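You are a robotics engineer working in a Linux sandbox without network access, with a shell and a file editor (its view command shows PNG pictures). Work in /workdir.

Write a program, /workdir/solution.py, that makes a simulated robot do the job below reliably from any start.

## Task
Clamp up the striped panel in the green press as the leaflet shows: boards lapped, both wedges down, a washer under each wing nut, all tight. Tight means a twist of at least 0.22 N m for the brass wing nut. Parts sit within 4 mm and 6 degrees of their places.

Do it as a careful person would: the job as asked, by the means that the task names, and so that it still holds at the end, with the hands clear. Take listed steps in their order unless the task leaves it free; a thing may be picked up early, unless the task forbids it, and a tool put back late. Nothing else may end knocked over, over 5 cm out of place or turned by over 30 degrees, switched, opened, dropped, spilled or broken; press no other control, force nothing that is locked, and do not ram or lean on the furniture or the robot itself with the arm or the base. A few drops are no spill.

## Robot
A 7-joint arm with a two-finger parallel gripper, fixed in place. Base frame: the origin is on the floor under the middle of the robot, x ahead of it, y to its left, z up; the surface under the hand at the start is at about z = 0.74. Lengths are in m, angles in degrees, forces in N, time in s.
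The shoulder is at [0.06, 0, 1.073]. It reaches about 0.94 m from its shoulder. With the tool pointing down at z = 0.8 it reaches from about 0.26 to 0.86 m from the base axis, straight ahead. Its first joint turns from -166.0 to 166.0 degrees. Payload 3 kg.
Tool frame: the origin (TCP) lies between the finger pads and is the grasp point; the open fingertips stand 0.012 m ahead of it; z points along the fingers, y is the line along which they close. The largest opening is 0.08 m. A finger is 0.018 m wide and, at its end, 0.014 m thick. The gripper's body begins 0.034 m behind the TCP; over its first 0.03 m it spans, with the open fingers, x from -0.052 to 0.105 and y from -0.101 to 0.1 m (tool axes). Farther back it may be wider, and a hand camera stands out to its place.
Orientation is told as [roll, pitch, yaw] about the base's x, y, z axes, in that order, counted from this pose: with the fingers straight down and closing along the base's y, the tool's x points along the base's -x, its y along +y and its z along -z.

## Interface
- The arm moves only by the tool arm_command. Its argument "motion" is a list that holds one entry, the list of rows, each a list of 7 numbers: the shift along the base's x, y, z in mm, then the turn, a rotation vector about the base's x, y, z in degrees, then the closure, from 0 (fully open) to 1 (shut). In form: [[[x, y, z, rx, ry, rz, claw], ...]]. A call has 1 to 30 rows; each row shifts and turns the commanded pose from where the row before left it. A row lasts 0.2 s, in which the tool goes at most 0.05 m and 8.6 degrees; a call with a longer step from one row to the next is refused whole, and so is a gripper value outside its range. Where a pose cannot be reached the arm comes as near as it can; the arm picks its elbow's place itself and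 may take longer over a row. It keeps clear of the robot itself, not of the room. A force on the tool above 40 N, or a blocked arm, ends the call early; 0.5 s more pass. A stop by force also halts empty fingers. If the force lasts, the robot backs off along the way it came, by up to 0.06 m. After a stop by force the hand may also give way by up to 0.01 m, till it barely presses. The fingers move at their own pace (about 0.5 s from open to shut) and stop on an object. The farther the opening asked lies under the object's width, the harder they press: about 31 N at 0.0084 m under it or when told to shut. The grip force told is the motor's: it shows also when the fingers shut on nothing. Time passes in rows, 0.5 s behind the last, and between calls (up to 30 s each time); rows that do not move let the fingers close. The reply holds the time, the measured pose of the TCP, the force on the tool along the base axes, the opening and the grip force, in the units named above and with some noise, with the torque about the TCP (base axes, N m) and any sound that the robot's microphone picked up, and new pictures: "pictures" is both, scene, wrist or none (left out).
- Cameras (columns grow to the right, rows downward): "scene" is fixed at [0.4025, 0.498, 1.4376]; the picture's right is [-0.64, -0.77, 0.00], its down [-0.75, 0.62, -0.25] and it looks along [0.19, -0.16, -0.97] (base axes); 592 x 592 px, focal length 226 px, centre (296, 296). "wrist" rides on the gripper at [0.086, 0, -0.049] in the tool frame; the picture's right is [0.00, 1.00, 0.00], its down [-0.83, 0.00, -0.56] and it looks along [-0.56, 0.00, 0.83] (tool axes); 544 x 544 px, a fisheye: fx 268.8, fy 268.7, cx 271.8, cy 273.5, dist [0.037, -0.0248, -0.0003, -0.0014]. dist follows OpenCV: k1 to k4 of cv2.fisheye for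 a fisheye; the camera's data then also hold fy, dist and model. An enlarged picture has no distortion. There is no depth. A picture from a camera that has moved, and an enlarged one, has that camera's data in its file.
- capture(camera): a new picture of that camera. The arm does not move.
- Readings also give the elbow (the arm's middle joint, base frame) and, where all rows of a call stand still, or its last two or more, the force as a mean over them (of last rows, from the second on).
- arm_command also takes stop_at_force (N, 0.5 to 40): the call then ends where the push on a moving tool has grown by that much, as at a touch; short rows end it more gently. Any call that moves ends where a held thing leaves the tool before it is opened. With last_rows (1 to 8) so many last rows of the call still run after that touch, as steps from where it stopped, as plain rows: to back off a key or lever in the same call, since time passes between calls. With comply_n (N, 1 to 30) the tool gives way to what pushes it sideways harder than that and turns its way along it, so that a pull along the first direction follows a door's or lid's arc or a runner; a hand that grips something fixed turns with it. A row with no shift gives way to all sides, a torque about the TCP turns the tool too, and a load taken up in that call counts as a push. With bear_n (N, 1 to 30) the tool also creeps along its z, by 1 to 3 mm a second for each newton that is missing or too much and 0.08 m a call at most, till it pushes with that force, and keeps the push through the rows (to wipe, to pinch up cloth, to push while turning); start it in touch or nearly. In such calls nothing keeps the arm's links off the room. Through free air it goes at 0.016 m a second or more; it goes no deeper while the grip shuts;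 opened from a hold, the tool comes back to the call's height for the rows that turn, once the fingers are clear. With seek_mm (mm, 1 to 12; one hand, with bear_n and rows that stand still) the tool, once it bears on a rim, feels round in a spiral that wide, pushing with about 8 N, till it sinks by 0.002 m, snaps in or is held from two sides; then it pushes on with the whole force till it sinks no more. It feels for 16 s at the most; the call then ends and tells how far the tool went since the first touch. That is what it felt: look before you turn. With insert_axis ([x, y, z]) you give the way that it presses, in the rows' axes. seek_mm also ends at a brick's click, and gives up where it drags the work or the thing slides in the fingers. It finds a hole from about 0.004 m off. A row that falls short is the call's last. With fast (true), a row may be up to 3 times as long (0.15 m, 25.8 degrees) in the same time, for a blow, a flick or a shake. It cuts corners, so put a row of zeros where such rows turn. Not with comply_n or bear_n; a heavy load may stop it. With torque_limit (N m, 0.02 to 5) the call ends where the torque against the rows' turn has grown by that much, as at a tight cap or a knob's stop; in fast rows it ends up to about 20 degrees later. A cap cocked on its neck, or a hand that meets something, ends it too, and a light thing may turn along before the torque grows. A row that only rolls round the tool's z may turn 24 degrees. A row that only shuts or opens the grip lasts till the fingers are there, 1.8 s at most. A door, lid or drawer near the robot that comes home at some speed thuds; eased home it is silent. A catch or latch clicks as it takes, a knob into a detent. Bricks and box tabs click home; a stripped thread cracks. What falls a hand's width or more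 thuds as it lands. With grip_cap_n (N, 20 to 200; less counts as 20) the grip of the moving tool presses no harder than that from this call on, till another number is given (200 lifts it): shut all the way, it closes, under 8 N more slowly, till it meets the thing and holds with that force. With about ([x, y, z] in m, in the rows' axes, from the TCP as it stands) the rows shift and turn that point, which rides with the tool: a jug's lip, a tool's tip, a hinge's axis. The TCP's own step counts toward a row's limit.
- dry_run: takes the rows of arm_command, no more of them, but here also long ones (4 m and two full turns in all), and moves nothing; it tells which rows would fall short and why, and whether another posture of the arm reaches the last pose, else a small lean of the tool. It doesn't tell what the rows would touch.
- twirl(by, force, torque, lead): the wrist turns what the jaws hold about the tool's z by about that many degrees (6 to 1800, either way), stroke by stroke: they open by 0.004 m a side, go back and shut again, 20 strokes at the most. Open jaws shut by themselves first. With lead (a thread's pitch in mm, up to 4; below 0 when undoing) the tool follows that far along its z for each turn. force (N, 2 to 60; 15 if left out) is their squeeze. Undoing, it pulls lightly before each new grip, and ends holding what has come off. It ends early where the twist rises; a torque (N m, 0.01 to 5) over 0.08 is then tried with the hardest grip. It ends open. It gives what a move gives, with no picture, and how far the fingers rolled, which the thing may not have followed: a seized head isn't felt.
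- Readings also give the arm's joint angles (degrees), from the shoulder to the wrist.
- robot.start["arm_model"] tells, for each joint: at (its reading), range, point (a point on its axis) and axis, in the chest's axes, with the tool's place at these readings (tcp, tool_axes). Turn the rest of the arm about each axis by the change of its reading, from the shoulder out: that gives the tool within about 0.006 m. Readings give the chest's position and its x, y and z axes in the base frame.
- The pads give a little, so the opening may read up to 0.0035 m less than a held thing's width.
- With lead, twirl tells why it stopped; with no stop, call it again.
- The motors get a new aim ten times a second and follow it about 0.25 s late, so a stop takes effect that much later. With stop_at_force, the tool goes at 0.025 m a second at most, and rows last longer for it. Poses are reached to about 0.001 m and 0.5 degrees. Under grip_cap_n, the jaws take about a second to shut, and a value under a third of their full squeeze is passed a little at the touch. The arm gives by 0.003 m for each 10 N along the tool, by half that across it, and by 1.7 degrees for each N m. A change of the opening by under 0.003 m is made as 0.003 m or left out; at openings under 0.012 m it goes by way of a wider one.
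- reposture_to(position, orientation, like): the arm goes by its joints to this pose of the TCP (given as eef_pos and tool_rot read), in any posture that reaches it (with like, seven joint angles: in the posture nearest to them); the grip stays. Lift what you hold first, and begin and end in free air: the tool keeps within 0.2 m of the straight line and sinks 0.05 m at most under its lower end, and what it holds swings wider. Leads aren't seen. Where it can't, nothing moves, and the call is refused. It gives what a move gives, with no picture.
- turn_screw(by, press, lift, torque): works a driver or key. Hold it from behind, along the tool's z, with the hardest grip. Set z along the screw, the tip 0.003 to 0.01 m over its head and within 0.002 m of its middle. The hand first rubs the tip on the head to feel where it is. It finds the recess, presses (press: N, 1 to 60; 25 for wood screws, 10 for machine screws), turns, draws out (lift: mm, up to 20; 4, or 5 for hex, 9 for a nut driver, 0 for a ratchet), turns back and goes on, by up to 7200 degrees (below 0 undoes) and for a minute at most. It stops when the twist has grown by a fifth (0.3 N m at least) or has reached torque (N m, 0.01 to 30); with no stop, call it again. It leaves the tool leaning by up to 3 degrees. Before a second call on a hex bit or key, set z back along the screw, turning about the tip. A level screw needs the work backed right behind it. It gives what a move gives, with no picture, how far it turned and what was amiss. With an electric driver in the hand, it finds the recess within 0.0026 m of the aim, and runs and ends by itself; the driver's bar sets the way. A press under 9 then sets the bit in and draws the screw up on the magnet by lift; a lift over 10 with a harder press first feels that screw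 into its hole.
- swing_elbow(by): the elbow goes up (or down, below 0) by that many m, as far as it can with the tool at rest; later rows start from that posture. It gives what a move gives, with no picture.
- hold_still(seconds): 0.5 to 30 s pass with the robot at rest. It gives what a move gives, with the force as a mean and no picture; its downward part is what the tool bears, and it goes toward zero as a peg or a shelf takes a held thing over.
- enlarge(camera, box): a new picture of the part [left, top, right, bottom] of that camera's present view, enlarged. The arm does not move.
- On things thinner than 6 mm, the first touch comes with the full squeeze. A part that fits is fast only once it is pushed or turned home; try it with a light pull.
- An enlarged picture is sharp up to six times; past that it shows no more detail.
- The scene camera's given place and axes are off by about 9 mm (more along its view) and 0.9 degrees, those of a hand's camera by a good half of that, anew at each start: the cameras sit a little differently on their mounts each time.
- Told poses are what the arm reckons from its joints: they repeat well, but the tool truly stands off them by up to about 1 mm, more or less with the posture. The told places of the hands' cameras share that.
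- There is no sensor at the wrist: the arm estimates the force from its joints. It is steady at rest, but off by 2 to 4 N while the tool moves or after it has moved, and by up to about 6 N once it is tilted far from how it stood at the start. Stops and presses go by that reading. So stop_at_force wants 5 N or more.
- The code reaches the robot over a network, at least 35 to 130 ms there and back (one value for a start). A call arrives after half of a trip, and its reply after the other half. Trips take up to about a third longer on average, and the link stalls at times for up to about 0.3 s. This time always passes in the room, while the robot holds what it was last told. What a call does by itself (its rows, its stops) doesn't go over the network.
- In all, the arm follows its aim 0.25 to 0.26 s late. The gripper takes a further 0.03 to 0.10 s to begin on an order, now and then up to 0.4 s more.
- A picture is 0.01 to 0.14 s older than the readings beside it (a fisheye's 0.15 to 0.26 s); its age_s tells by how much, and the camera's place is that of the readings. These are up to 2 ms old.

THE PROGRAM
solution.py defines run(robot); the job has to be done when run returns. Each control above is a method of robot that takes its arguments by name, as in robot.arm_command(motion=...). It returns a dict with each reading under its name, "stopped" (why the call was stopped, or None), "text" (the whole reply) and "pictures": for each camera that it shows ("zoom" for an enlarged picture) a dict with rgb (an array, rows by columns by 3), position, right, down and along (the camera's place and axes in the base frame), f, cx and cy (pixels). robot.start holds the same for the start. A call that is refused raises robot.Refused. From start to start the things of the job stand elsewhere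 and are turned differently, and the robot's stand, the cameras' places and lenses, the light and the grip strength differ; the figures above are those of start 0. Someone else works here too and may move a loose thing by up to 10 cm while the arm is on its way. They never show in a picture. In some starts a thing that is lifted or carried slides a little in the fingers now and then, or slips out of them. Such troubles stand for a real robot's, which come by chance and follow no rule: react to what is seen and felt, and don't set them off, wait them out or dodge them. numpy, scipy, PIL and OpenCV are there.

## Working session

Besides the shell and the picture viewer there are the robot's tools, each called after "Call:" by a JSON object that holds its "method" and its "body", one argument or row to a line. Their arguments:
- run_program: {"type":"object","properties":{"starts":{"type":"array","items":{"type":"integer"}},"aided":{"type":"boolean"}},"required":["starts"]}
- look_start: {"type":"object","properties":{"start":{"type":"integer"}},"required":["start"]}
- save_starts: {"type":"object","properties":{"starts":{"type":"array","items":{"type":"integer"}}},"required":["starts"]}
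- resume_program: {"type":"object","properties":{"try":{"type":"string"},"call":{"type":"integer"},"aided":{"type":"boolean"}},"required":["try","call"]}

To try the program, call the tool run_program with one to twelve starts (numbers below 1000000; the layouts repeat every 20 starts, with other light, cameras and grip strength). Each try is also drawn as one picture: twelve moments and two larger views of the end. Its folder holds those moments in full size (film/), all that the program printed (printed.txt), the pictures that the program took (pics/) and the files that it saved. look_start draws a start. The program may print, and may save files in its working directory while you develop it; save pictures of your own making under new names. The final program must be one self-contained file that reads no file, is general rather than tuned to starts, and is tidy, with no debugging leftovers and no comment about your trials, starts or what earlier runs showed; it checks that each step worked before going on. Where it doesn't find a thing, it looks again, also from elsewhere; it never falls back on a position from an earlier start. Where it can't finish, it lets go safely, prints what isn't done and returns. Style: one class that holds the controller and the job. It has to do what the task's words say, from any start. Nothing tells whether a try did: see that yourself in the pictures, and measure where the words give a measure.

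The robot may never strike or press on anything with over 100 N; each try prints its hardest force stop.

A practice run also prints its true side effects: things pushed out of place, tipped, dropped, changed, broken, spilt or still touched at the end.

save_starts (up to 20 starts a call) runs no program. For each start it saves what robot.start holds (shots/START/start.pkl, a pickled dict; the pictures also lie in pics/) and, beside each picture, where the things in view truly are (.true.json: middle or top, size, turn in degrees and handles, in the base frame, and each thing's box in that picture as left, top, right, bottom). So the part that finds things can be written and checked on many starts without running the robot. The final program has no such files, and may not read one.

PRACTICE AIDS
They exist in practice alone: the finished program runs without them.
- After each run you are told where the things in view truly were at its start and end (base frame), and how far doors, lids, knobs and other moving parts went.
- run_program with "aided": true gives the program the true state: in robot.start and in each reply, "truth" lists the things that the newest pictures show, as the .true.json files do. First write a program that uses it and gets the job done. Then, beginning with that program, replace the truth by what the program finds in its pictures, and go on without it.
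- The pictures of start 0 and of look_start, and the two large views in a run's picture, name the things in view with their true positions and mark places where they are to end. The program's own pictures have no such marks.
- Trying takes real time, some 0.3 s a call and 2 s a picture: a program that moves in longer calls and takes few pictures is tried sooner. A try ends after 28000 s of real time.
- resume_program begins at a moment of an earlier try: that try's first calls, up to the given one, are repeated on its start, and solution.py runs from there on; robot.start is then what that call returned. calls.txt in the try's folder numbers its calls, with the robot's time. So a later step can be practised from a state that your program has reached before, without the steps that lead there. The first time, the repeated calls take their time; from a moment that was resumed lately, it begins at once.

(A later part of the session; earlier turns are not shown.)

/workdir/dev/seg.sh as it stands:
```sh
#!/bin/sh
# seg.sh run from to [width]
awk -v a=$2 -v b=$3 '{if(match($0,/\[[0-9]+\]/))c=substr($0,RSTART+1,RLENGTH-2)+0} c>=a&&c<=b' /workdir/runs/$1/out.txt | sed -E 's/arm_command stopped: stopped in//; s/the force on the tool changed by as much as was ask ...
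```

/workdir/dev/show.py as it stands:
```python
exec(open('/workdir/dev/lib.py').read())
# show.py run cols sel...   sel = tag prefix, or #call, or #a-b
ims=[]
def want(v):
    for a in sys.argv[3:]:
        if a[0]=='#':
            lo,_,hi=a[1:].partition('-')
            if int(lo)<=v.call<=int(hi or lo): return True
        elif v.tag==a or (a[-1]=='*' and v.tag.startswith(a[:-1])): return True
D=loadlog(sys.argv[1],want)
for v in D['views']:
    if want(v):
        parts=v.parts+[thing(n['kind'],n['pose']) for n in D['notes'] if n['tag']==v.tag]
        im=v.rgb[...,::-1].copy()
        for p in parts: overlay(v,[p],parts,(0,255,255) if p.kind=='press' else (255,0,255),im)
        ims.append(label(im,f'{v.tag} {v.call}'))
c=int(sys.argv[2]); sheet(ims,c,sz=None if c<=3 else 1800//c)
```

```bash
cd /workdir && cat src/a_geometry.py; cat dev/plans.py dev/why.py
```

```text
"""Clamps up the striped panel in the green press, in the order of the leaflet.

Every part is found by fitting its shape to pictures of the wrist camera, is looked at again in
the fingers, and is checked in its place before the next one is fetched. Lengths are in m unless
they are multiplied by MM; poses are 4 x 4 matrices in the base frame.
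"""
from bisect import bisect_left
from contextlib import suppress
from copy import copy
from itertools import count, islice, product
from types import SimpleNamespace

import cv2
import numpy as np
from scipy.optimize import least_squares
from scipy.spatial import ConvexHull
from scipy.spatial.transform import Rotation

MM = 1e-3
UP = np.array([0.0, 0.0, 1.0])
FINGERS_DOWN = np.diag([-1.0, 1.0, -1.0])
BENCH_Z = 0.74
MAT_Z = BENCH_Z + 0.008
WASHER_BAR_Z = MAT_Z + 0.008
BENCH_HALF_LENGTH = 0.62
BENCH_FRONT = -0.21
FULL_OPENING = 0.08
NUT_OVER_WASHER = 7.5 * MM


# ---------------------------------------------------------------- poses

def pose(position=(0, 0, 0), rotation=np.eye(3)):
    result = np.eye(4)
    result[:3, :3], result[:3, 3] = rotation, position
    return result


def turn(axis, degrees):
    return Rotation.from_rotvec(np.asarray(axis, float) * degrees, degrees=True).as_matrix()


def unit(vector):
    return vector / np.maximum(np.linalg.norm(vector, axis=-1, keepdims=True), 1e-12)


def apply(frame, points):
    return np.asarray(points) @ frame[:3, :3].T + frame[:3, 3]


def inverse(frame):
    return pose(-frame[:3, :3].T @ frame[:3, 3], frame[:3, :3].T)


def shifted(frame, shift):
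    return pose(frame[:3, 3] + shift, frame[:3, :3])


def nudged(frame, step):
    """The frame moved by a shift and a rotation vector, both in its own axes."""
    return frame @ pose(step[:3], Rotation.from_rotvec(step[3:]).as_matrix())


def heading(vector):
    return np.degrees(np.arctan2(vector[1], vector[0]))


def wrapped(degrees, period=360):
    return (degrees + period / 2) % period - period / 2


def angle_between(first, second):
    return np.degrees(np.arccos(np.clip(unit(first) @ unit(second), -1, 1)))


def rotation_between(first, second):
    return turn(unit(np.cross(first, second)), angle_between(first, second))


def tool_axes(yaw, pitch=0.0):
    """Fingers down and the camera looking along yaw; pitch above 0 lifts the camera's side."""
    return turn(UP, yaw) @ turn((0, 1, 0), pitch) @ FINGERS_DOWN


# ---------------------------------------------------------------- shapes (corners in mm)

def block(xs, ys, zs, bevel=0.0, along=2):
    """A box; the bevel runs round its section as seen along the given axis."""
    corners = []
    for signs in np.ndindex(2, 2, 2):
        corner = np.array([span[side] for span, side in zip((xs, ys, zs), signs)], float)
        for axis in {0, 1, 2} - {along}:
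            corners.append(corner + np.eye(3)[axis] * bevel * (1 - 2 * signs[axis]))
    return np.unique(corners, axis=0)


def capped_block(xs, ys, height, bevel=0.8):
    """A box that stands on z = 0, with a bevel round its top."""
    inner = [(low + bevel, high - bevel) for low, high in (xs, ys)]
    return np.vstack([block(xs, ys, (0, height - bevel)), block(*inner, (height, height))])


def lathe(profile, x=0.0, y=0.0, sides=32):
    angles = np.linspace(0, 2 * np.pi, sides, endpoint=False)
    return np.vstack([np.c_[x + r * np.cos(angles), y + r * np.sin(angles), np.full(sides, z)]
                      for r, z in profile])


def prism(profile, half_width):
    return np.array([(x, y, z) for x, z in profile for y in (-half_width, half_width)], float)


def make_shape(pieces, spacing, creased=(), holes=(), most_per_edge=200):
    """A union of convex pieces, with the edge points that a camera may see of it.

    An edge point is a row: place, direction, the normals of its two faces, whether it also shows as
    a crease, and the length (mm) it stands for. Holes are (x, y, z, radius, side) circles across z.
    """
    corners = [np.asarray(piece) * MM for piece in pieces]
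    hulls = [ConvexHull(piece) for piece in corners]
    planes = [np.unique(hull.equations.round(7), axis=0) for hull in hulls]
    rows = []
    for index, (points, hull) in enumerate(zip(corners, hulls)):
        own = []
        normals = hull.equations[:, :3]
        for face, neighbours in enumerate(hull.neighbors):
            for apex, other in enumerate(neighbours):
                flatness = normals[face] @ normals[other]
                if other < face or flatness > 0.99999:
                    continue
                start, end = points[np.delete(hull.simplices[face], apex)]
                length = np.linalg.norm(end - start) / MM
                number = min(int(length / spacing + 0.7), most_per_edge)
                upright = np.abs(normals[[face, other], 2]).min() < 0.01
                crease = index in creased and flatness < (0.8 if upright else 0.6)
                own += [[*(start + (end - start) * (k + 0.5) / number), *unit(end - start),
                         *normals[face], *normals[other], crease, length / number] for k in range(number)]
        own = np.array(own)
        for other, faces in enumerate(planes):
            if other != index:
                gaps = np.sort(own[:, :3] @ faces[:, :3].T + faces[:, 3]) / MM
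                on_top = (np.abs(own[:, 2]) < 0.1 * MM) & (corners[other][:, 2].max() < 0.1 * MM)
                own = own[(gaps[:, -1] > 0.3) | (on_top & (gaps[:, -2] < -0.5))]
        rows.append(own)
    for x, y, z, radius, side in holes:
        for angle in np.linspace(0, 2 * np.pi, 24, endpoint=False):
            out = np.array([np.cos(angle), np.sin(angle), 0])
            place = (np.array([x, y, z]) + radius * out) * MM
            rows.append([[*place, *np.cross(UP, out), 0, 0, side, 0, 0, side, True, radius * np.pi / 12]])
    every = np.vstack(corners)
    edges = np.vstack(rows)
    return SimpleNamespace(corners=corners, planes=planes, edges=edges, points=every,
                           skin=np.vstack([every, edges[:, :3]]),
                           boxes=[(piece.min(0), piece.max(0)) for piece in corners],
                           radius=np.linalg.norm(every, axis=1).max())


STUDS = np.array([(x, y, 62) for x in (132, -132) for y in (56, -56)]) * MM


def press_shape():
    """Origin in the middle of the base's top, x from the fence to the wedge block."""
    pieces = [block((-155, 155), (-95, 95), (-20, 0)),
              capped_block((-100.2, 100.2), (81, 93.2), 21.5),
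              capped_block((-100.2, 100.2), (-93.2, -81), 21.5),
              capped_block((-115.4, -101.2), (-40.2, 40.2), 25.8),
              capped_block((109.5, 120.2), (-42.2, 42.2), 25.8)]
    pieces += [capped_block((102, 113), ys, 25.8)
               for ys in ((-42.2, -33.5), (-10.5, 10.5), (33.5, 42.2))]
    pieces += [lathe([(4, 0), (4, 60), (3.2, 61.8)], x, y, 24) for x, y, _ in STUDS / MM]
    return make_shape(pieces, 2.5)


def board_shape(overhang, tongue):
    """The overhang is on top toward -x, the tongue below toward +x."""
    def slab(stands_out, cut_back):
        end = 11.8 if cut_back else 18
        profile = [(-18, stands_out), (-18 + stands_out, 0), (-18, 5.8), (-16.9, 6.85),
                   (end - 1.1, 6.85), (end, 5.8), (end, 0)]
        return prism(profile, 79.5)
    return make_shape([slab(overhang, tongue), -slab(tongue, overhang)], 0.6, creased=(0, 1),
                      most_per_edge=24)


def wedge_shape():
    """Stands along z, the narrow end down, and tapers across x."""
    def section(inset):
        half = [(10.15 - inset, -26 + inset), (12.45 - inset, 12), (12.65 - inset, 26 - inset)]
        return half + [(-x, z) for x, z in half]
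    return make_shape([np.vstack([prism(section(0), 9.9), prism(section(1.1), 11)])], 1.5)


def nut_shape():
    """Origin in the middle of the hub, the wings up and along x."""
    wing = np.array([(7, -4.2), (13.6, -2.2), (19.5, 6.5), (20.1, 12.8), (17.5, 16.1), (12, 16.1),
                     (6.9, 5.5)])
    pieces = [lathe([(9.55, -5.5), (9.55, 5.5)]), prism(wing, 2.37), prism(wing * (-1, 1), 2.37)]
    return make_shape(pieces, 1.2, creased=(0,),
                      holes=[(0, 0, 5.5 * side, 4.15, side) for side in (1, -1)])


def finger_shape():
    """The finger on the +y side, its pad's face on y = 0. Its edges are those of its front."""
    shape = make_shape([block((-9, 9), (0, 14.4), (-7.5, 12)),
                        [(x, y, z) for x in (-10, 10) for y, z in ((7, -6), (15, -6), (14, -26), (27, -26))],
                        block((-11, 11), (14, 28), (-36, -24))], 2.0)
    tip = [(8.8, y, 10.05, 0, 1, 0) for y in np.arange(1.5, 13, 0.25)]
    sides = [(8.8, y, z, 0, 0, 1) for y in (9.36, 14.35) for z in np.arange(-3, 7, 0.25)]
    shape.marks = np.pad(np.array(tip + sides) * (MM, MM, MM, 1, 1, 1), ((0, 0), (0, 8)))
    return shape


SHAPES = {
    "finger": finger_shape(),
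    "palm": make_shape([block((-30, 20), (-101, 101), (-70, -34))], 50),
    "body": make_shape([block((-32, 32), (-101, 101), (-130, -34)),
                        block((-54, -20), (-50, 50), (-130, -45)),
                        block((30, 103), (-50, 50), (-130, -52))], 6),
    "flange": make_shape([lathe([(52, -290), (52, -130)], sides=10), block((-35, 35), (-88, 88), (-165, -130))], 12),
    "wrist": make_shape([lathe([(40, -62), (70, -25), (70, 25), (40, 62)], sides=10)], 12),
    "washer bars": make_shape([lathe([(24, -8), (24, -2)], sides=8)], 6),
    "wall": make_shape([block((0, 300), (-900, 900), (0, 900))], 900),
    "wall lamp": make_shape([block((-700, -555), (-900, -50), (150, 900))], 900),
    "leaflet": make_shape([prism([(0, 7), (3, 5), (153, 263), (150, 265)], 210)], 6),
    "mat": make_shape([block((-125, 125), (-165, 165), (-8, 0))], 6),
    "press": press_shape(),
    "caul": make_shape([block((-144.7, 144.7), (-11, 11), (-8, 8), 0.5, along=0)], 1.0, creased=(0,),
                       holes=[(x, 0, 7.6 * side, 4.7, side) for x in (-132, 132) for side in (1, -1)],
                       most_per_edge=50),
    "first board": board_shape(overhang=False, tongue=True),
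    "lapped board": board_shape(overhang=True, tongue=True),
    "last board": board_shape(overhang=True, tongue=False),
    "wedge": wedge_shape(),
    "washer": make_shape([lathe([(12.1, -2), (12.1, 2)], sides=48)], 1.2, creased=(0,),
                         holes=[(0, 0, 2 * side, 4.35, side) for side in (1, -1)]),
    "nut": nut_shape(),
}

NUMBERS = count()


def thing(kind, frame, **more):
    return SimpleNamespace(number=next(NUMBERS), kind=kind, shape=SHAPES[kind], pose=frame, **more)


def gap_between(first, second, most=0.02):
    """About how far two parts are apart, up to a most; below 0 where they overlap."""
    if np.linalg.norm(first.pose[:3, 3] - second.pose[:3, 3]) > first.shape.radius + second.shape.radius + most:
        return most
    for one, other in ((first, second), (second, first)):
        points = apply(inverse(other.pose) @ one.pose, one.shape.skin)
        least, greatest = points.min(0), points.max(0)
        for faces, (low, high) in zip(other.shape.planes, other.shape.boxes):
            if (least < high + most).all() and (greatest > low - most).all():
                beyond = np.maximum(low - points, points - high)
                near = beyond.max(1) < most
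                if near.any():
                    outside = np.linalg.norm(np.maximum(beyond[near], 0), axis=1)
                    inside = (points[near] @ faces[:, :3].T + faces[:, 3]).max(1)
                    most = min(most, np.where(outside > 0, np.maximum(inside, outside), inside).min())
                    if most <= 0:
                        return most
    return most


def distance(first, second):
    """How far the middles of two things are apart, seen from above."""
    return np.linalg.norm((first.pose - second.pose)[:2, 3])


def long_axis(part):
    return part.pose[:3, np.ptp(part.shape.points, axis=0).argmax()]


def lowest(part):
    return apply(part.pose, part.shape.points)[:, 2].min()


def height_under(position, parts):
    """The height of the highest surface of the bench or of these parts at a position."""
    height = BENCH_Z
    for part in parts:
        start = apply(inverse(part.pose), (*position[:2], 0))
        for faces in part.shape.planes:
            rise, room = faces[:, :3] @ part.pose[2, :3], -faces[:, 3] - faces[:, :3] @ start
            top = (room[rise > 0.01] / rise[rise > 0.01]).min()
            if (rise * top < room + 0.1 * MM).all():
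                height = max(height, top)
    return height


# ---------------------------------------------------------------- the arm

def arm_frames(model, joints):
    """The joints' points and axes, and the tool's pose, in the chest's axes."""
    frame, points, axes = np.eye(4), [], []
    for point, axis, change in zip(model["point"], model["axis"], joints - model["at"]):
        points.append(apply(frame, point))
        axes.append(frame[:3, :3] @ axis)
        rotation = cv2.Rodrigues(axis * np.radians(change))[0]
        frame = frame @ pose(point - rotation @ point, rotation)
    return np.array(points), np.array(axes), frame @ model["tool"]


def solve_joints(model, target):
    """The elbow-up joint angles that give a tool pose in the chest's axes, or None."""
    low, high = model["range"].T
    azimuth = heading(target[:3, 3] - model["point"][0])
    upright = rotation_between(target[:3, 2], -UP) @ target[:3, :3]
    roll = wrapped(azimuth - heading(-upright[:, 0]) - (low[6] + high[6]) / 2) + (low[6] + high[6]) / 2
    joints = np.array([azimuth, 15, 0, 115, 0, 50, roll], float)
    ease = np.array([1, 1, 0.15, 1, 1, 1, 1])
    for _ in range(40):
        points, axes, tool = arm_frames(model, joints)
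        spin = cv2.Rodrigues(target[:3, :3] @ tool[:3, :3].T)[0].ravel()
        error = np.r_[target[:3, 3] - tool[:3, 3], 0.3 * spin]
        if np.linalg.norm(error) < 0.3 * MM:
            return joints
        jacobian = np.c_[np.cross(axes, tool[:3, 3] - points), 0.3 * axes].T * ease
        step = np.degrees(ease * (jacobian.T @ np.linalg.solve(
            jacobian @ jacobian.T + 1e-4 * np.eye(6), error)))
        joints = np.clip(joints + step * min(1, 25 / np.abs(step).max()), low + 2, high - 2)
    return None
exec(open('/workdir/dev/why.py').read())
import io,contextlib,os
def orders(): return [order('caul',0,y,8.3) for y in(56,-56)]+[order(k,-82.5+30.3*i,0,23.3,(0,),9,w) for i,(k,w) in enumerate(PANEL)]+[order('wedge',97.4,y,30,most_drop=8) for y in(22,-22)]+[order('caul',0,y,38.3) for y in(56,-56)]+[order('washer',x,y,48.4,range(0,360,15),8) for x,y,_ in STUDS/MM]+[order('nut',x,y,63.1,range(0,360,15),0) for x,y,_ in STUDS/MM]
def stock(run):
    cks=sorted(int(f.split('_')[-1][:-4]) for f in glob.glob(f'/workdir/runs/{run}/ck_*'))
    if not cks: return None
    s=offline(run,cks[0])
    if s.missing('wedge') and os.path.exists(f'/workdir/runs/{run}/log.pkl'):
        for n in _pk.load(open(f'/workdir/runs/{run}/log.pkl','rb'))['notes']:
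            if n['kind']=='wedge' and n['support']>.65 and s.missing('wedge') and all(distance(p,thing('wedge',n['pose']))>.01 for p in s.loose): s.loose.append(thing('wedge',n['pose'],walnut=False))
    return s
def play(s,upto=99,start=0):
    out=[]; T=['']; last=[None]
    def pick(q): last[0]=q
    def aside(q):
        p=q.part; T[0]+=f'[c{q.cost:.0f} r{q.risk:.1f} l{lean_of(p.pose@q.grip.pose):.0f} t{angle_between(q.goal[:3,2],UP):.0f} d{q.drop*1e3:.0f}]'; p.pose=settled(p.kind,q.goal,MAT_Z).pose; s.loose.remove(p); s.loose.append(p)
    def push(q): T[0]+=f'[push {(s.press.pose[:2,:2].T@(q.goal-q.part.pose)[:2,3]*1e3).round()}]'; q.part.pose=q.goal
    s.pick,s.lay_aside,s.push,s.lift_elbow=pick,aside,push,lambda:0
    s.parts_for=lambda o:[p for p in s.loose if (p.kind,p.walnut)==(o.kind,o.walnut)]
    for o in orders()[start:upto]:
        T[0]=o.kind[0]
        try:
            with contextlib.redirect_stdout(io.StringIO()): s.fetch(o)
        except Mishap as m: out.append(T[0]+':'+str(m)[:14].upper()); continue
        q=last[0]; p=q.part; out.append(T[0]+(f'{q.drop*1e3:.0f}' if q.drop>.0005 else '')+(f'r{q.risk:.1f}' if q.risk>1.5 else ''))
        s.loose.remove(p); p.pose=s.press.pose@shifted(o.seats[0],UP*{'wedge':-.0035,'nut':-.007}.get(o.kind,0)); s.count_in(p)
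    return ' '.join(out)
if len(sys.argv)>1:
  for g in sys.argv[1:]:
    for r in sorted(glob.glob(f'/workdir/runs/{g}')):
        r=os.path.basename(r); s=stock(r); t0=time.time()
        if s: print(r[-2:],play(s),'%.0fs'%(time.time()-t0),flush=True)
exec(open('/workdir/dev/off.py').read())
import collections
def why(s,part,grip,tool=None,extra=4*MM):
    tool=part.pose@grip.pose if tool is None else tool
    lean=angle_between(tool[:3,2],-UP)
    if lean>60: return 'lean'
    for h in hand_parts(tool,grip.width+extra,'body'):
        if lowest(h)<BENCH_Z+.0005: return h.kind+'/bench'
        for o in s.obstacles(without=part):
            if gap_between(h,o,.006)<.0005: return h.kind+'/'+o.kind
    if not s.reaches(tool): return 'reach' if s.joints_for(tool) is None else 'reach2'
    return 'ok'
def near(s,kind,x,y):
    L=s.loose+([s.wanted] if s.wanted else [])
    return min((p for p in L if kind in p.kind),key=lambda p:np.linalg.norm(apply(inverse(s.press.pose),p.pose[:3,3])[:2]*1e3-(x,y)))
def tally(s,p):
    print(p.kind,P(s,p.pose),'r %.3f'%np.linalg.norm(p.pose[:2,3]-(.06,0)))
    for ex in (1,0): print('  exact' if ex else '  other',dict(collections.Counter(why(s,p,g) for g in GRIPS[p.kind] if g.exact==ex)))
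def last(run): return max(int(f.split('_')[-1][:-4]) for f in glob.glob(f'/workdir/runs/{run}/ck_*'))
def before(run,call): return offline(run,max(c for c in (int(f.split('_')[-1][:-4]) for f in glob.glob(f'/workdir/runs/{run}/ck_*')) if c<=call))
def loadviews(run,want):
    D=_pk.load(open(f'/workdir/runs/{run}/log.pkl','rb')); V=[]
    for v in filter(want,D['views']):
        w=make_view(dict(rgb=cv2.imdecode(v.jpg,1)[...,::-1].copy(),f=v.f,cx=v.centre[0]+.5,cy=v.centre[1]+.5),v.tool,inverse(v.tool)@v.camera,v.opening); w.tag=v.tag; w.parts=[thing(*p) for p in v.parts]; w.call=v.call; V.append(w)
    return V
```

```bash
cd /workdir && cp -r src dev/src10 && python3 dev/show.py 039_start139 3 '#1300' '#1310'; sh dev/seg.sh 039_start139 1270 1330 200; cat dev/hook.py
```

```text
 [1270] nut gap -0.13 yaw off 0 sup 0.71 0.92 off [1.09 0.19] tool off [0.6 0.71]
 [1277] row 4: the torque grew by the amount asked; the commanded p [0.4891, 0.0403, 0.8268] [-1.6, -1.1, 3.2] [0.14, -0.12, 0.07] 0.0174
 [1278] stroke 13 True limit 0.7 Tz open 0.06
 [1279] nut gap -0.47 yaw off 11 sup 0.54 0.82 off [1.78 0.06] tool off [0.46 0.34]
== call 1279 t=1990 cpu=151 real=5877 nut
 press moved [-0.6 -0.58] sup 0.61
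 [1284] nut gap -0.58 yaw off -0 sup 0.77 0.80 off [1.17 -0.43] tool off [0.56 -1.19]
 [1291] row 3: the torque grew by the amount asked; the commanded p [0.377, 0.0294, 0.827] [0.1, 0.1, 3.6] [0.0, -0.11, 0.19] 0.0177
 [1292] stroke 13 True limit 0.7 Tz open -0.03
 [1293] nut gap -0.67 yaw off 12 sup 0.68 0.77 off [0.85 0.04] tool off [0.25 0.43]
== call 1293 t=2007 cpu=152 real=5916 nut
 press moved [0.71 -0.78] sup 0.94
 [1300] nut gap 2.29 yaw off -0 sup 0.43 0.38 off [2.81 -0.28] tool off [-0.19 -0.61]
A try with the nut failed: a nut is not seen on its stud.
 press moved [-0.44 0.27] sup 0.84
 press moved [0.33 -0.19] sup 0.92
 [1310] nut gap 2.34 yaw off -0 sup 0.40 0.37 off [3.05 -0.34] tool off [-0.1 -0.11]
A try with the nut failed: a nut is not seen on its stud.
 press moved [-0.09 0.25] sup 0.86
 press moved [-0.05 -0. ] sup 0.92
 [1320] nut gap 2.57 yaw off -0 sup 0.40 0.36 off [3.02 -0.36] tool off [0.15 -0.18]
A try with the nut failed: a nut is not seen on its stud.
 press moved [0.25 0.14] sup 0.83
 press moved [0.08 -0.39] sup 0.93
 [1330] nut gap 2.63 yaw off -0 sup 0.40 0.36 off [2.86 -0.35] tool off [0.05 0.03]
A try with the nut failed: a nut is not seen on its stud.
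 press moved [-0.59 0.28] sup 0.78
 press moved [0.52 -0.31] sup 0.93


import pickle as _pk, time as _tm, os as _os, traceback as _tb
cv2.setNumThreads(1); import warnings; warnings.filterwarnings('ignore','Gimbal')
np.set_printoptions(precision=2,suppress=True,linewidth=170)
LIMIT=[8000]; LOG=[]; NOTES=[]; CALLS=[0]; KEYS={'stopped','text','time_s','eef_pos','tool_rot','force','ft_torque','gripper_width','gripper_force','joint angles','elbow','chest position','chest axes','pictures'}
def desc(T): return f"{T[:3,3]*1e3} {Rotation.from_matrix(T[:3,:3]).as_euler('xyz',degrees=True).round(1)}"
class Counting:
    def __init__(s,r): s._r=r
    def __getattr__(s,n):
        a=getattr(s._r,n)
        if n in('start','Refused'): return a
        def f(**k):
            if _tm.time()-T0>LIMIT[0]: raise RuntimeError('watchdog')
            CALLS[0]+=1; r=a(**k)
            if r.get('stopped'): print('   [%d] %s stopped: %s'%(CALLS[0],n,r['stopped'][:70]),r.get('eef_pos'),r.get('force'),r.get('ft_torque'),r.get('gripper_width'))
            X={k:r[k] for k in set(r)-KEYS if not any(w in k for w in('mean force','hardest press','stops so far','joints allow','times; it has','taken','stopped in row'))}
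            if X: print('   [%d] extra:'%CALLS[0],str(X)[:230])
            return r
        return f
def _wrap(name,after=None,before=None):
    old=getattr(PanelClamper,name)
    def f(self,*a,**k):
        t=_tm.process_time(); b=before(self,*a,**k) if before else None
        r=old(self,*a,**k)
        try: after and after(self,r,b,_tm.process_time()-t,*a,**k)
        except Exception as e: print('hook',name,repr(e))
        return r
    setattr(PanelClamper,name,f)
def _lk(self,v,b,t,*a,**k):
    LOG.append(SimpleNamespace(**{k:x for k,x in vars(v).items() if k in('f','centre','tool','camera','opening')},jpg=cv2.imencode('.jpg',v.rgb[...,::-1],[1,94])[1],tag=getattr(self,'tag',''),call=CALLS[0],parts=[]))
_wrap('look',_lk)
def _mark(*parts): LOG[-1].parts+=[(p.kind,p.pose.copy()) for p in parts]
def _tag(t):
    def f(self,*a,**k): self.tag=t if isinstance(t,str) else t(self,*a,**k)
    return f
def P(self,T): return desc(inverse(self.press.pose)@T)
_N={}
_identify=identify
def identify(group,rough,levels,views,others):
    p=_identify(group,rough,levels,views,others); _N.clear(); _N.update(rough=rough,levels=levels,others=[(o.kind,o.pose) for o in others],part=p); return p
_fit=fit; FITS=[]
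def fit(part,*a,**k):
    r=_fit(part,*a,**k); FITS.append(part); del FITS[:-20]; return r
def _ex(self,r,b,t,name,rough):
    n=dict(_N); p=n.pop('part'); p=r or p; p.walnut=getattr(p,'walnut',False); NOTES.append(dict(n,name=name,tag=self.tag,kind=p.kind,pose=p.pose,support=p.support,walnut=p.walnut))
    print(f'[{CALLS[0]}]',self.tag,p.kind,'W' if p.walnut else '',P(self,p.pose),'sup %.2f'%p.support,np.array([x.merit for x in FITS[-8::2]]) if hasattr(p,'merit') else '','cpu %.1f'%t,'' if r else 'REJECTED')
_wrap('examine',_ex,_tag(lambda s,name,rough:f'{name}{len(NOTES)}'))
_wrap('survey',None,_tag(lambda s,*a:f'survey{CALLS[0]}'))
_wrap('find_press',lambda s,*a:print('press',desc(s.press.pose),'%.2f'%s.press.support),_tag('press'))
_wrap('find_press_again',None,_tag('press2'))
_wrap('locate_leaflet',lambda s,*a:print('leaflet',[(P(s,f.pose),round(f.support,2)) for f in s.furniture[3:]]),_tag('leaflet'))
def _sa(self,r,b,t,part): _mark(part); print(f'  [{CALLS[0]}] again',(part.pose-b)[:3,3]*1e3,'rot %.1f'%np.degrees(Rotation.from_matrix(part.pose[:3,:3]@b[:3,:3].T).magnitude()),'sup %.2f'%part.support)
def _sab(self,part): self.tag='again'; return part.pose.copy()
_wrap('see_again',_sa,_sab)
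def _ih(self,r,b,t):
    p=self.held; _mark(p); LOG[-1].expected=b; self.tag='hover'; d=p.in_hand@p.grip.pose; print(f'  [{CALLS[0]}] in hand',d[:3,3]*1e3,Rotation.from_matrix(d[:3,:3]).as_rotvec(degrees=True),'sup',np.array([x.support for x in FITS[-6:]]),'open %.1f'%(self.opening*1e3),'SLID' if p.taken_as is not b else '')
def _ihb(s): s.tag='hand'; return s.held.taken_as
_wrap('hover',None,_tag('hover'))
_wrap('see_in_hand',_ih,_ihb)
def _dr(self,r,b,t,view,*a,**k):
    q=view.tool[:3,3]; LOG[-1].parts.append(('press',self.press.pose)); print('     press moved',(apply(inverse(b),q)-apply(inverse(self.press.pose),q))[:2]*1e3,'sup %.2f'%FITS[-1].support)
_wrap('follow_press',_dr,lambda s,*a,**k:s.press.pose.copy())
def _sp(self,r,b,t,part,goal,*a,**k): _mark(part); print(f'  [{CALLS[0]}] placed',part.kind,P(self,part.pose),'sup %.2f'%part.support,'' if r else 'NOT OK')
_wrap('see_placed',_sp,_tag('placed'))
def _pl(self,r,b,t,part,*a,**k): print('  plan',part.kind,P(self,part.pose),'none' if r is None else f'grip {desc(r.grip.pose)} slack {r.slack*1e3:.1f} drop {r.drop*1e3:.1f} risk {r.risk:.1f} cost {r.cost:.1f} to {P(self,r.goal)}','cpu %.1f'%t)
_wrap('plan',_pl)
_wrap('plan_push',lambda s,r,b,t,p: print('  push',p.kind,P(s,p.pose),'none' if r is None else f'to {P(s,r.goal)} from {P(s,r.start)}','cpu %.1f'%t))
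_now=nut_over_washer
def nut_over_washer(nut,level,view):
    a,w=_now(nut,level,view)
    if LOG: _mark(a,w); print(f'    [{CALLS[0]}] nut gap %.2f'%(((a.pose-w.pose)[2,3]-NUT_OVER_WASHER)*1e3),'yaw off %.0f'%wrapped(heading(a.pose[:3,0])-heading(nut.pose[:3,0]),180),'sup %.2f %.2f'%(a.support,w.support),'off',view.tool[:2,:2].T@(a.pose-nut.pose)[:2,3]*1e3,'tool off',view.tool[:2,:2].T@(view.tool-nut.pose)[:2,3]*1e3)
    return a,w
_wrap('see_nut',None,_tag('nut'))
def _st(t): return lambda s,r,*a,**k: print(f'    [{CALLS[0]}] {t}',r if isinstance(r,(bool,np.bool_)) else '',P(s,s.tool),np.array(s.reading['force']),'Tz %.2f'%s.reading['ft_torque'][2],'open %.1f'%(s.opening*1e3))
for _n in('insert','close_panel'): _wrap(_n,_st(_n))
_wrap('stroke',lambda s,r,b,t,nut,deg,tq,**k: (k or r[1]) and print(f'    [{CALLS[0]}] stroke {r[0]:.0f} {r[1]} limit {tq} Tz open',s.reading['ft_torque'][2]))
_wrap('press_wedge',lambda s,r,b,t,w: print('  wedge',r,desc(w.seat)))
_wrap('persist',lambda s,r,b,t,what,*a,**k: checkpoint(s,what))
_wrap('get_ready',lambda s,r,*a,**k: checkpoint(s,'stock '+str({n:s.missing(n) for n in FAMILIES if s.missing(n)})))
def _slim(x):
    if isinstance(x,list): return [_slim(y) for y in x]
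    if isinstance(x,SimpleNamespace) and hasattr(x,'kind'): return SimpleNamespace(**{k:v for k,v in vars(x).items() if k not in('shape','rivals')})
    return x
def _fat(x):
    if isinstance(x,list): return [_fat(y) for y in x]
    if isinstance(x,SimpleNamespace) and hasattr(x,'kind'): x.shape=SHAPES[x.kind]; x.number=next(NUMBERS)
    return x
T0=_tm.time()
def checkpoint(s,name=''):
    d={k:_slim(v) for k,v in vars(s).items() if k not in('robot','reading')}; d['lens']={k:v for k,v in s.lens.items() if k!='rgb'}
    d['reading']={k:v for k,v in s.reading.items() if k!='pictures'}
    _pk.dump(d,open(f'ck_{CALLS[0]}.pkl','wb')); print(f'== call {CALLS[0]} t={s.reading["time_s"]:.0f} cpu={_tm.process_time():.0f} real={_tm.time()-T0:.0f}',name)
def restore(robot,run,call,at=None):
    s=PanelClamper.__new__(PanelClamper)
    for k,v in _pk.load(open(f'/workdir/runs/{run}/ck_{call}.pkl','rb')).items(): setattr(s,k,_fat(v))
    s.robot=Counting(robot); CALLS[0]=at or call
    if 'eef_pos' in robot.start: s.reading=robot.start
    return s
def save(s=None,**more):
    if s is not None and s.press: more.update(press=s.press.pose,mount=s.mount,furniture=[(f.kind,f.pose) for f in s.furniture])
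    _pk.dump(dict(views=LOG,notes=NOTES,**more),open('log.pkl','wb'))
def quietly(s,job):
    import contextlib
    with open('out.txt','w',buffering=1) as out, contextlib.redirect_stdout(out):
        try: job()
        except Exception: print(_tb.format_exc().strip())
        finally: checkpoint(s,'end'); save(s)
    L=open('out.txt').read().splitlines(); print('failed tries',sum(l.startswith('A try') for l in L),'|',L[-2][:150],'|',L[-1])
```

View /tmp/a.png

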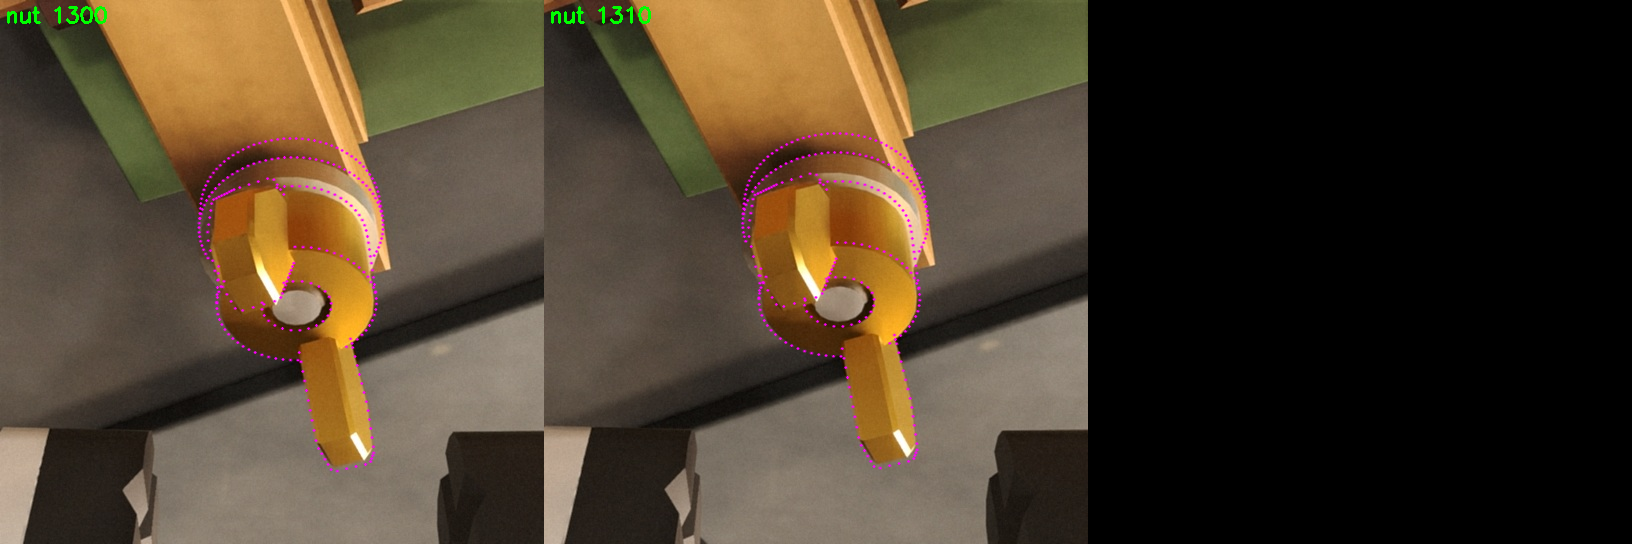

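```bash
cd /workdir && cat src/b_vision.py; cat dev/show.py
```

```text
# ---------------------------------------------------------------- pictures

COLOUR_AXES = np.array([[0.233, 1.5, -1.25], [0.233, 0, 2.5], [0.233, -1.5, -1.25]], np.float32)


def camera_pose(picture):
    axes = np.array([picture["right"], picture["down"], picture["along"]]).T
    return pose(picture["position"], Rotation.from_matrix(axes).as_matrix())


def picture_pixels(picture, local):
    """Where points given in a camera's own axes show in its picture, fisheye or not."""
    off_axis = np.maximum(np.linalg.norm(local[..., :2], axis=-1, keepdims=True), 1e-9)
    angle = np.arctan2(off_axis, local[..., 2:])
    if "dist" in picture:
        radius = angle * np.polyval([*picture["dist"][::-1], 1], angle ** 2)
    else:
        radius = np.tan(np.minimum(angle, 1.5))
    return local[..., :2] / off_axis * radius * picture["f"] + (picture["cx"], picture["cy"])


def make_view(picture, tool, mount, opening):
    """An enlarged picture of the wrist camera, with the hand's state when it was taken.

    The layers of other pictures may be added to it; then only edges that show in all of them count.
    """
    soft = np.sqrt(cv2.GaussianBlur(picture["rgb"].astype(np.float32), (0, 0), 0.7) + 4)
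    return SimpleNamespace(rgb=picture["rgb"], layers=[soft @ COLOUR_AXES], f=picture["f"],
                           centre=np.array([picture["cx"], picture["cy"]]) - 0.5,
                           foreground=np.zeros(soft.shape[:2], np.float32),
                           tool=tool, camera=tool @ mount, opening=opening)


def pixels(view, local):
    return local[..., :2] / np.maximum(local[..., 2:], MM) * view.f + view.centre


def project(view, points):
    return pixels(view, apply(inverse(view.camera), points))


def sample(image, where, outside=None):
    where = where.astype(np.float32)
    border = cv2.BORDER_REPLICATE if outside is None else cv2.BORDER_CONSTANT
    return cv2.remap(image, where[..., 0], where[..., 1], cv2.INTER_LINEAR, borderMode=border,
                     borderValue=(outside or 0,) * 4)


def hand_parts(tool, opening, behind="palm"):
    """The fingers, and behind them the palm as the camera sees it or the hand's whole body."""
    fingers = [thing("finger", tool @ pose((0, side * opening / 2, 0), np.diag([1, side, 1])))
               for side in (1, -1)]
    return fingers + [thing(behind, tool)]


def hidden(points, eye, part, margin):
    """Which points lie behind a part, grown by the margin, as seen from the eye."""
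    back = inverse(part.pose)
    points, eye = apply(back, points), apply(back, eye)
    result = np.zeros(len(points), bool)
    for faces in part.shape.planes:
        start = points @ faces[:, :3].T + faces[:, 3] - margin
        end = faces[:, :3] @ eye + faces[:, 3] - margin
        crossing = start / np.where(start == end, 1e-12, start - end)
        enters = np.where(end < start, crossing, 0).max(1)
        leaves = np.where(end >= start, crossing, 1).min(1)
        result |= np.maximum(enters, 0) < np.minimum(leaves, 1)
    return result


def in_picture(part, edges, view):
    where = project(view, apply(part.pose, edges[:, :3]))
    return edges[((where > 6) & (where < len(view.rgb) - 7)).all(1)]


def outline_edges(part, view):
    """The rows of a part's edges that are outlines or creases from where the camera is."""
    edges = part.shape.edges
    to_eye = apply(inverse(part.pose), view.camera[:3, 3]) - edges[:, :3]
    first, second = ((edges[:, k:k + 3] * to_eye).sum(1) > 0 for k in (6, 9))
    return edges[(first != second) | (first & (edges[:, 12] > 0))]


def visible_edges(part, view, others=()):
    """The outlines and creases that neither the part itself, the hand nor the others hide."""
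    edges = in_picture(part, outline_edges(part, view), view)
    for other in [part, *hand_parts(view.tool, view.opening), *others]:
        margin = -0.5 * MM if other is part else 0.3 * MM
        edges = edges[~hidden(apply(part.pose, edges[:, :3]), view.camera[:3, 3], other, margin)]
    return edges


def silhouette(view, parts):
    mask = np.zeros(view.rgb.shape[:2], np.uint8)
    for part in parts:
        for corners in part.shape.corners:
            where = np.clip(project(view, apply(part.pose, corners)), -9000, 9000)
            cv2.fillConvexPoly(mask, cv2.convexHull(where.round().astype(np.int32)), 1)
    return mask


def find_edges(view, where, normals, reach):
    """For each pixel, the offset along its normal to the likeliest edge, and that edge's strength."""
    offsets = np.linspace(-reach - 1, reach + 1, int(4 * min(reach, 8)) + 5)
    lines = where[:, None] + normals[:, None] * offsets[:, None]
    across = normals[:, None, ::-1] * (1.5, -1.5)
    profiles = np.array([sum(sample(layer, lines + k * across) for k in (-1, 0, 1)) / 3 for layer in view.layers])
    slope = np.linalg.norm(profiles[:, :, 2:] - profiles[:, :, :-2], axis=3).min(0)
    left, middle, right, offsets = slope[:, :-2], slope[:, 1:-1], slope[:, 2:], offsets[2:-2]
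    merit = np.where((middle >= left) & (middle >= right), middle, 0)
    merit = np.sqrt(merit) * np.exp(-0.6 * (offsets / reach) ** 2)
    best = np.arange(len(where)), merit.argmax(1)
    bend = np.minimum(left[best] - 2 * middle[best] + right[best], -1e-6)
    fine = np.clip((left[best] - right[best]) / bend / 2, -1, 1) * (offsets[1] - offsets[0])
    return offsets[best[1]] + fine, np.where(merit[best] > 0, middle[best], 0)


def edge_equations(part, view, edges, reach):
    """For a part's edge points: pixel offsets and lengths, how clear they are, and their slopes
    by the part's pose and by the camera's."""
    relative = inverse(view.camera) @ part.pose
    local = apply(relative, edges[:, :3])
    where = pixels(view, local)
    along = pixels(view, apply(relative, edges[:, :3] + edges[:, 3:6] * MM)) - where
    normals = unit(along)[:, ::-1] * (-1, 1)
    offsets, strength = find_edges(view, where, normals, reach)
    slope = np.c_[normals, -(normals * local[:, :2]).sum(1) / local[:, 2]] * view.f / local[:, 2:]
    own = slope @ relative[:3, :3]
    return (offsets, np.linalg.norm(along, axis=1) * edges[:, 13], np.clip(strength / 0.6 - 0.3, 0, 1),
            np.c_[own, np.cross(edges[:, :3], own)], -np.c_[slope, np.cross(local, slope)])


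def spread(millimetres, degrees):
    return np.r_[np.broadcast_to(millimetres, 3) * MM, np.radians(np.broadcast_to(degrees, 3))]


ARM_PLAY = spread(0.35, 0.1)
EXACT = np.full(6, 1e-7)


def fit(part, views, others=(), reach=6, doubt=spread(10, 20), play=ARM_PLAY, mount_doubt=EXACT,
        with_fingers=False, axes=np.eye(3)):
    """Moves a part's pose till its edges lie on those of the views.

    The edges are sought within reach (mm) at first. Doubt is how far the pose may be off in the
    given axes, play how far each view's pose and mount_doubt how far the camera's mount. Sets
    part.support, the share of its edges that were found. Returns the mount's correction.
    """
    limits = np.r_[doubt, mount_doubt, np.tile(play, len(views))]
    state, part.support = np.zeros(len(limits)), 0.0
    for share in (1, 0.7, 0.45, 0.25, 0.12, 0, 0):
        equations, found = [], []
        to_own = np.kron(np.eye(2), part.pose[:3, :3].T @ axes)
        for index, told in enumerate(views):
            own = slice(12 + 6 * index, 18 + 6 * index)
            for target in [part, *hand_parts(told.tool, told.opening)[:2 * with_fingers]]:
                depth = max(np.linalg.norm(told.camera[:3, 3] - target.pose[:3, 3]), 0.08)
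                width = np.clip(share * reach * MM * told.f / depth, 2, 40)
                view = copy(told)
                view.camera = nudged(told.camera, state[6:12] + state[own] * (target is part))
                edges = (visible_edges(part, view, others) if target is part
                         else in_picture(target, target.shape.marks, view))
                if len(edges) == 0:
                    continue
                offsets, lengths, weights, by_part, by_camera = edge_equations(target, view, edges, width)
                rows = np.zeros((len(edges), len(state)))
                rows[:, 6:12] = by_camera
                if target is part:
                    rows[:, :6], rows[:, own] = by_part @ to_own, by_camera
                    near = np.exp(-(offsets / max(1, 0.3 * MM * view.f / depth)) ** 2)
                    found.append((weights * near, lengths))
                equations.append((rows, offsets, weights, np.full(len(edges), max(0.5, width / 4))))
        if not found:
            return np.zeros(6)
        rows, offsets, weights, widths = map(np.concatenate, zip(*equations))
        step = np.zeros(len(state))
        for _ in range(4):
            weighted = rows.T * weights / (widths ** 2 + (offsets - rows @ step) ** 2) / 10
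            step = np.linalg.solve(weighted @ rows + np.diag(limits ** -2.0),
                                   weighted @ offsets - state / limits ** 2)
        state += step
        part.pose = nudged(part.pose, to_own @ step[:6])
    hits, lengths = map(np.concatenate, zip(*found))
    part.support = np.average(hits, weights=lengths ** 0.7 + 1e-9)
    return state[6:12]


def edge_field(view, blur):
    """Per pixel, the doubled direction of its edge, and the outward slope of the foreground."""
    slopes = np.array([[cv2.Sobel(layer, -1, *order) / 8 for order in ((1, 0), (0, 1))] for layer in view.layers])
    (across, down), powers = slopes[0], (slopes ** 2).sum((1, 4)) + 1e-6
    scale = powers.min(0) / (powers.min(0) + 0.1) / powers[0] / 3
    channels = [(across ** 2 - down ** 2).sum(2) * scale, 2 * (across * down).sum(2) * scale]
    channels += [-cv2.Sobel(view.foreground, -1, *order) / 8 for order in ((1, 0), (0, 1))]
    return cv2.GaussianBlur(np.dstack(channels), (0, 0), blur)


def search(guesses, views, shifts, step, others=None):
    """Shifts each guess to where its outline best meets the views' edges; best guesses first.

    The shifts lie about step (mm) apart. What hides the edges is only heeded if others is given.
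    """
    scales = [view.f / np.linalg.norm(view.camera[:3, 3] - guesses[0].pose[:3, 3]) for view in views]
    fields = [edge_field(view, max(1.0, 0.6 * step * MM * scale)) for view, scale in zip(views, scales)]
    for guess in guesses:
        scores = np.zeros(len(shifts))
        for view, field in zip(views, fields):
            edges = outline_edges(guess, view) if others is None else visible_edges(guess, view, others)
            thinning = 1 + len(edges) // 120
            edges = edges[::thinning]
            if len(edges) == 0:
                continue
            relative = inverse(view.camera) @ guess.pose
            local = apply(relative, edges[:, :3])
            along, outward = (pixels(view, apply(relative, edges[:, :3] + way * MM)) - pixels(view, local)
                              for way in (edges[:, 3:6], edges[:, 6:9] + edges[:, 9:12]))
            nx, ny = (unit(along)[:, ::-1] * (-1, 1)).T
            side = np.sign(nx * outward[:, 0] + ny * outward[:, 1]) * (edges[:, 12] == 0)
            wanted = np.c_[nx * nx - ny * ny, 2 * nx * ny, nx * side, ny * side]
            wanted *= np.linalg.norm(along, axis=1, keepdims=True) * thinning
            where = pixels(view, (shifts @ view.camera[:3, :3])[:, None].astype(np.float32)
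                           + local.astype(np.float32))
            scores += sample(field, where, 0).reshape(len(shifts), -1) @ wanted.ravel()
        guess.pose, guess.score = shifted(guess.pose, shifts[scores.argmax()]), scores.max()
    return sorted(guesses, key=lambda guess: -guess.score)


def lattice(reaches, step):
    """Shifts on a grid of step mm, out to the reaches (mm) along x, y and z."""
    ticks = [np.arange(-(reach // step), reach // step + 1) * step for reach in reaches]
    return np.stack(np.meshgrid(*ticks), -1).reshape(-1, 3) * MM
exec(open('/workdir/dev/lib.py').read())
# show.py run cols sel...   sel = tag prefix, or #call, or #a-b
ims=[]
def want(v):
    for a in sys.argv[3:]:
        if a[0]=='#':
            lo,_,hi=a[1:].partition('-')
            if int(lo)<=v.call<=int(hi or lo): return True
        elif v.tag==a or (a[-1]=='*' and v.tag.startswith(a[:-1])): return True
D=loadlog(sys.argv[1],want)
for v in D['views']:
    if want(v):
        parts=v.parts+[thing(n['kind'],n['pose']) for n in D['notes'] if n['tag']==v.tag]
        im=v.rgb[...,::-1].copy()
        for p in parts: overlay(v,[p],parts,(0,255,255) if p.kind=='press' else (255,0,255),im)
        ims.append(label(im,f'{v.tag} {v.call}'))
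c=int(sys.argv[2]); sheet(ims,c,sz=None if c<=3 else 1800//c)
```

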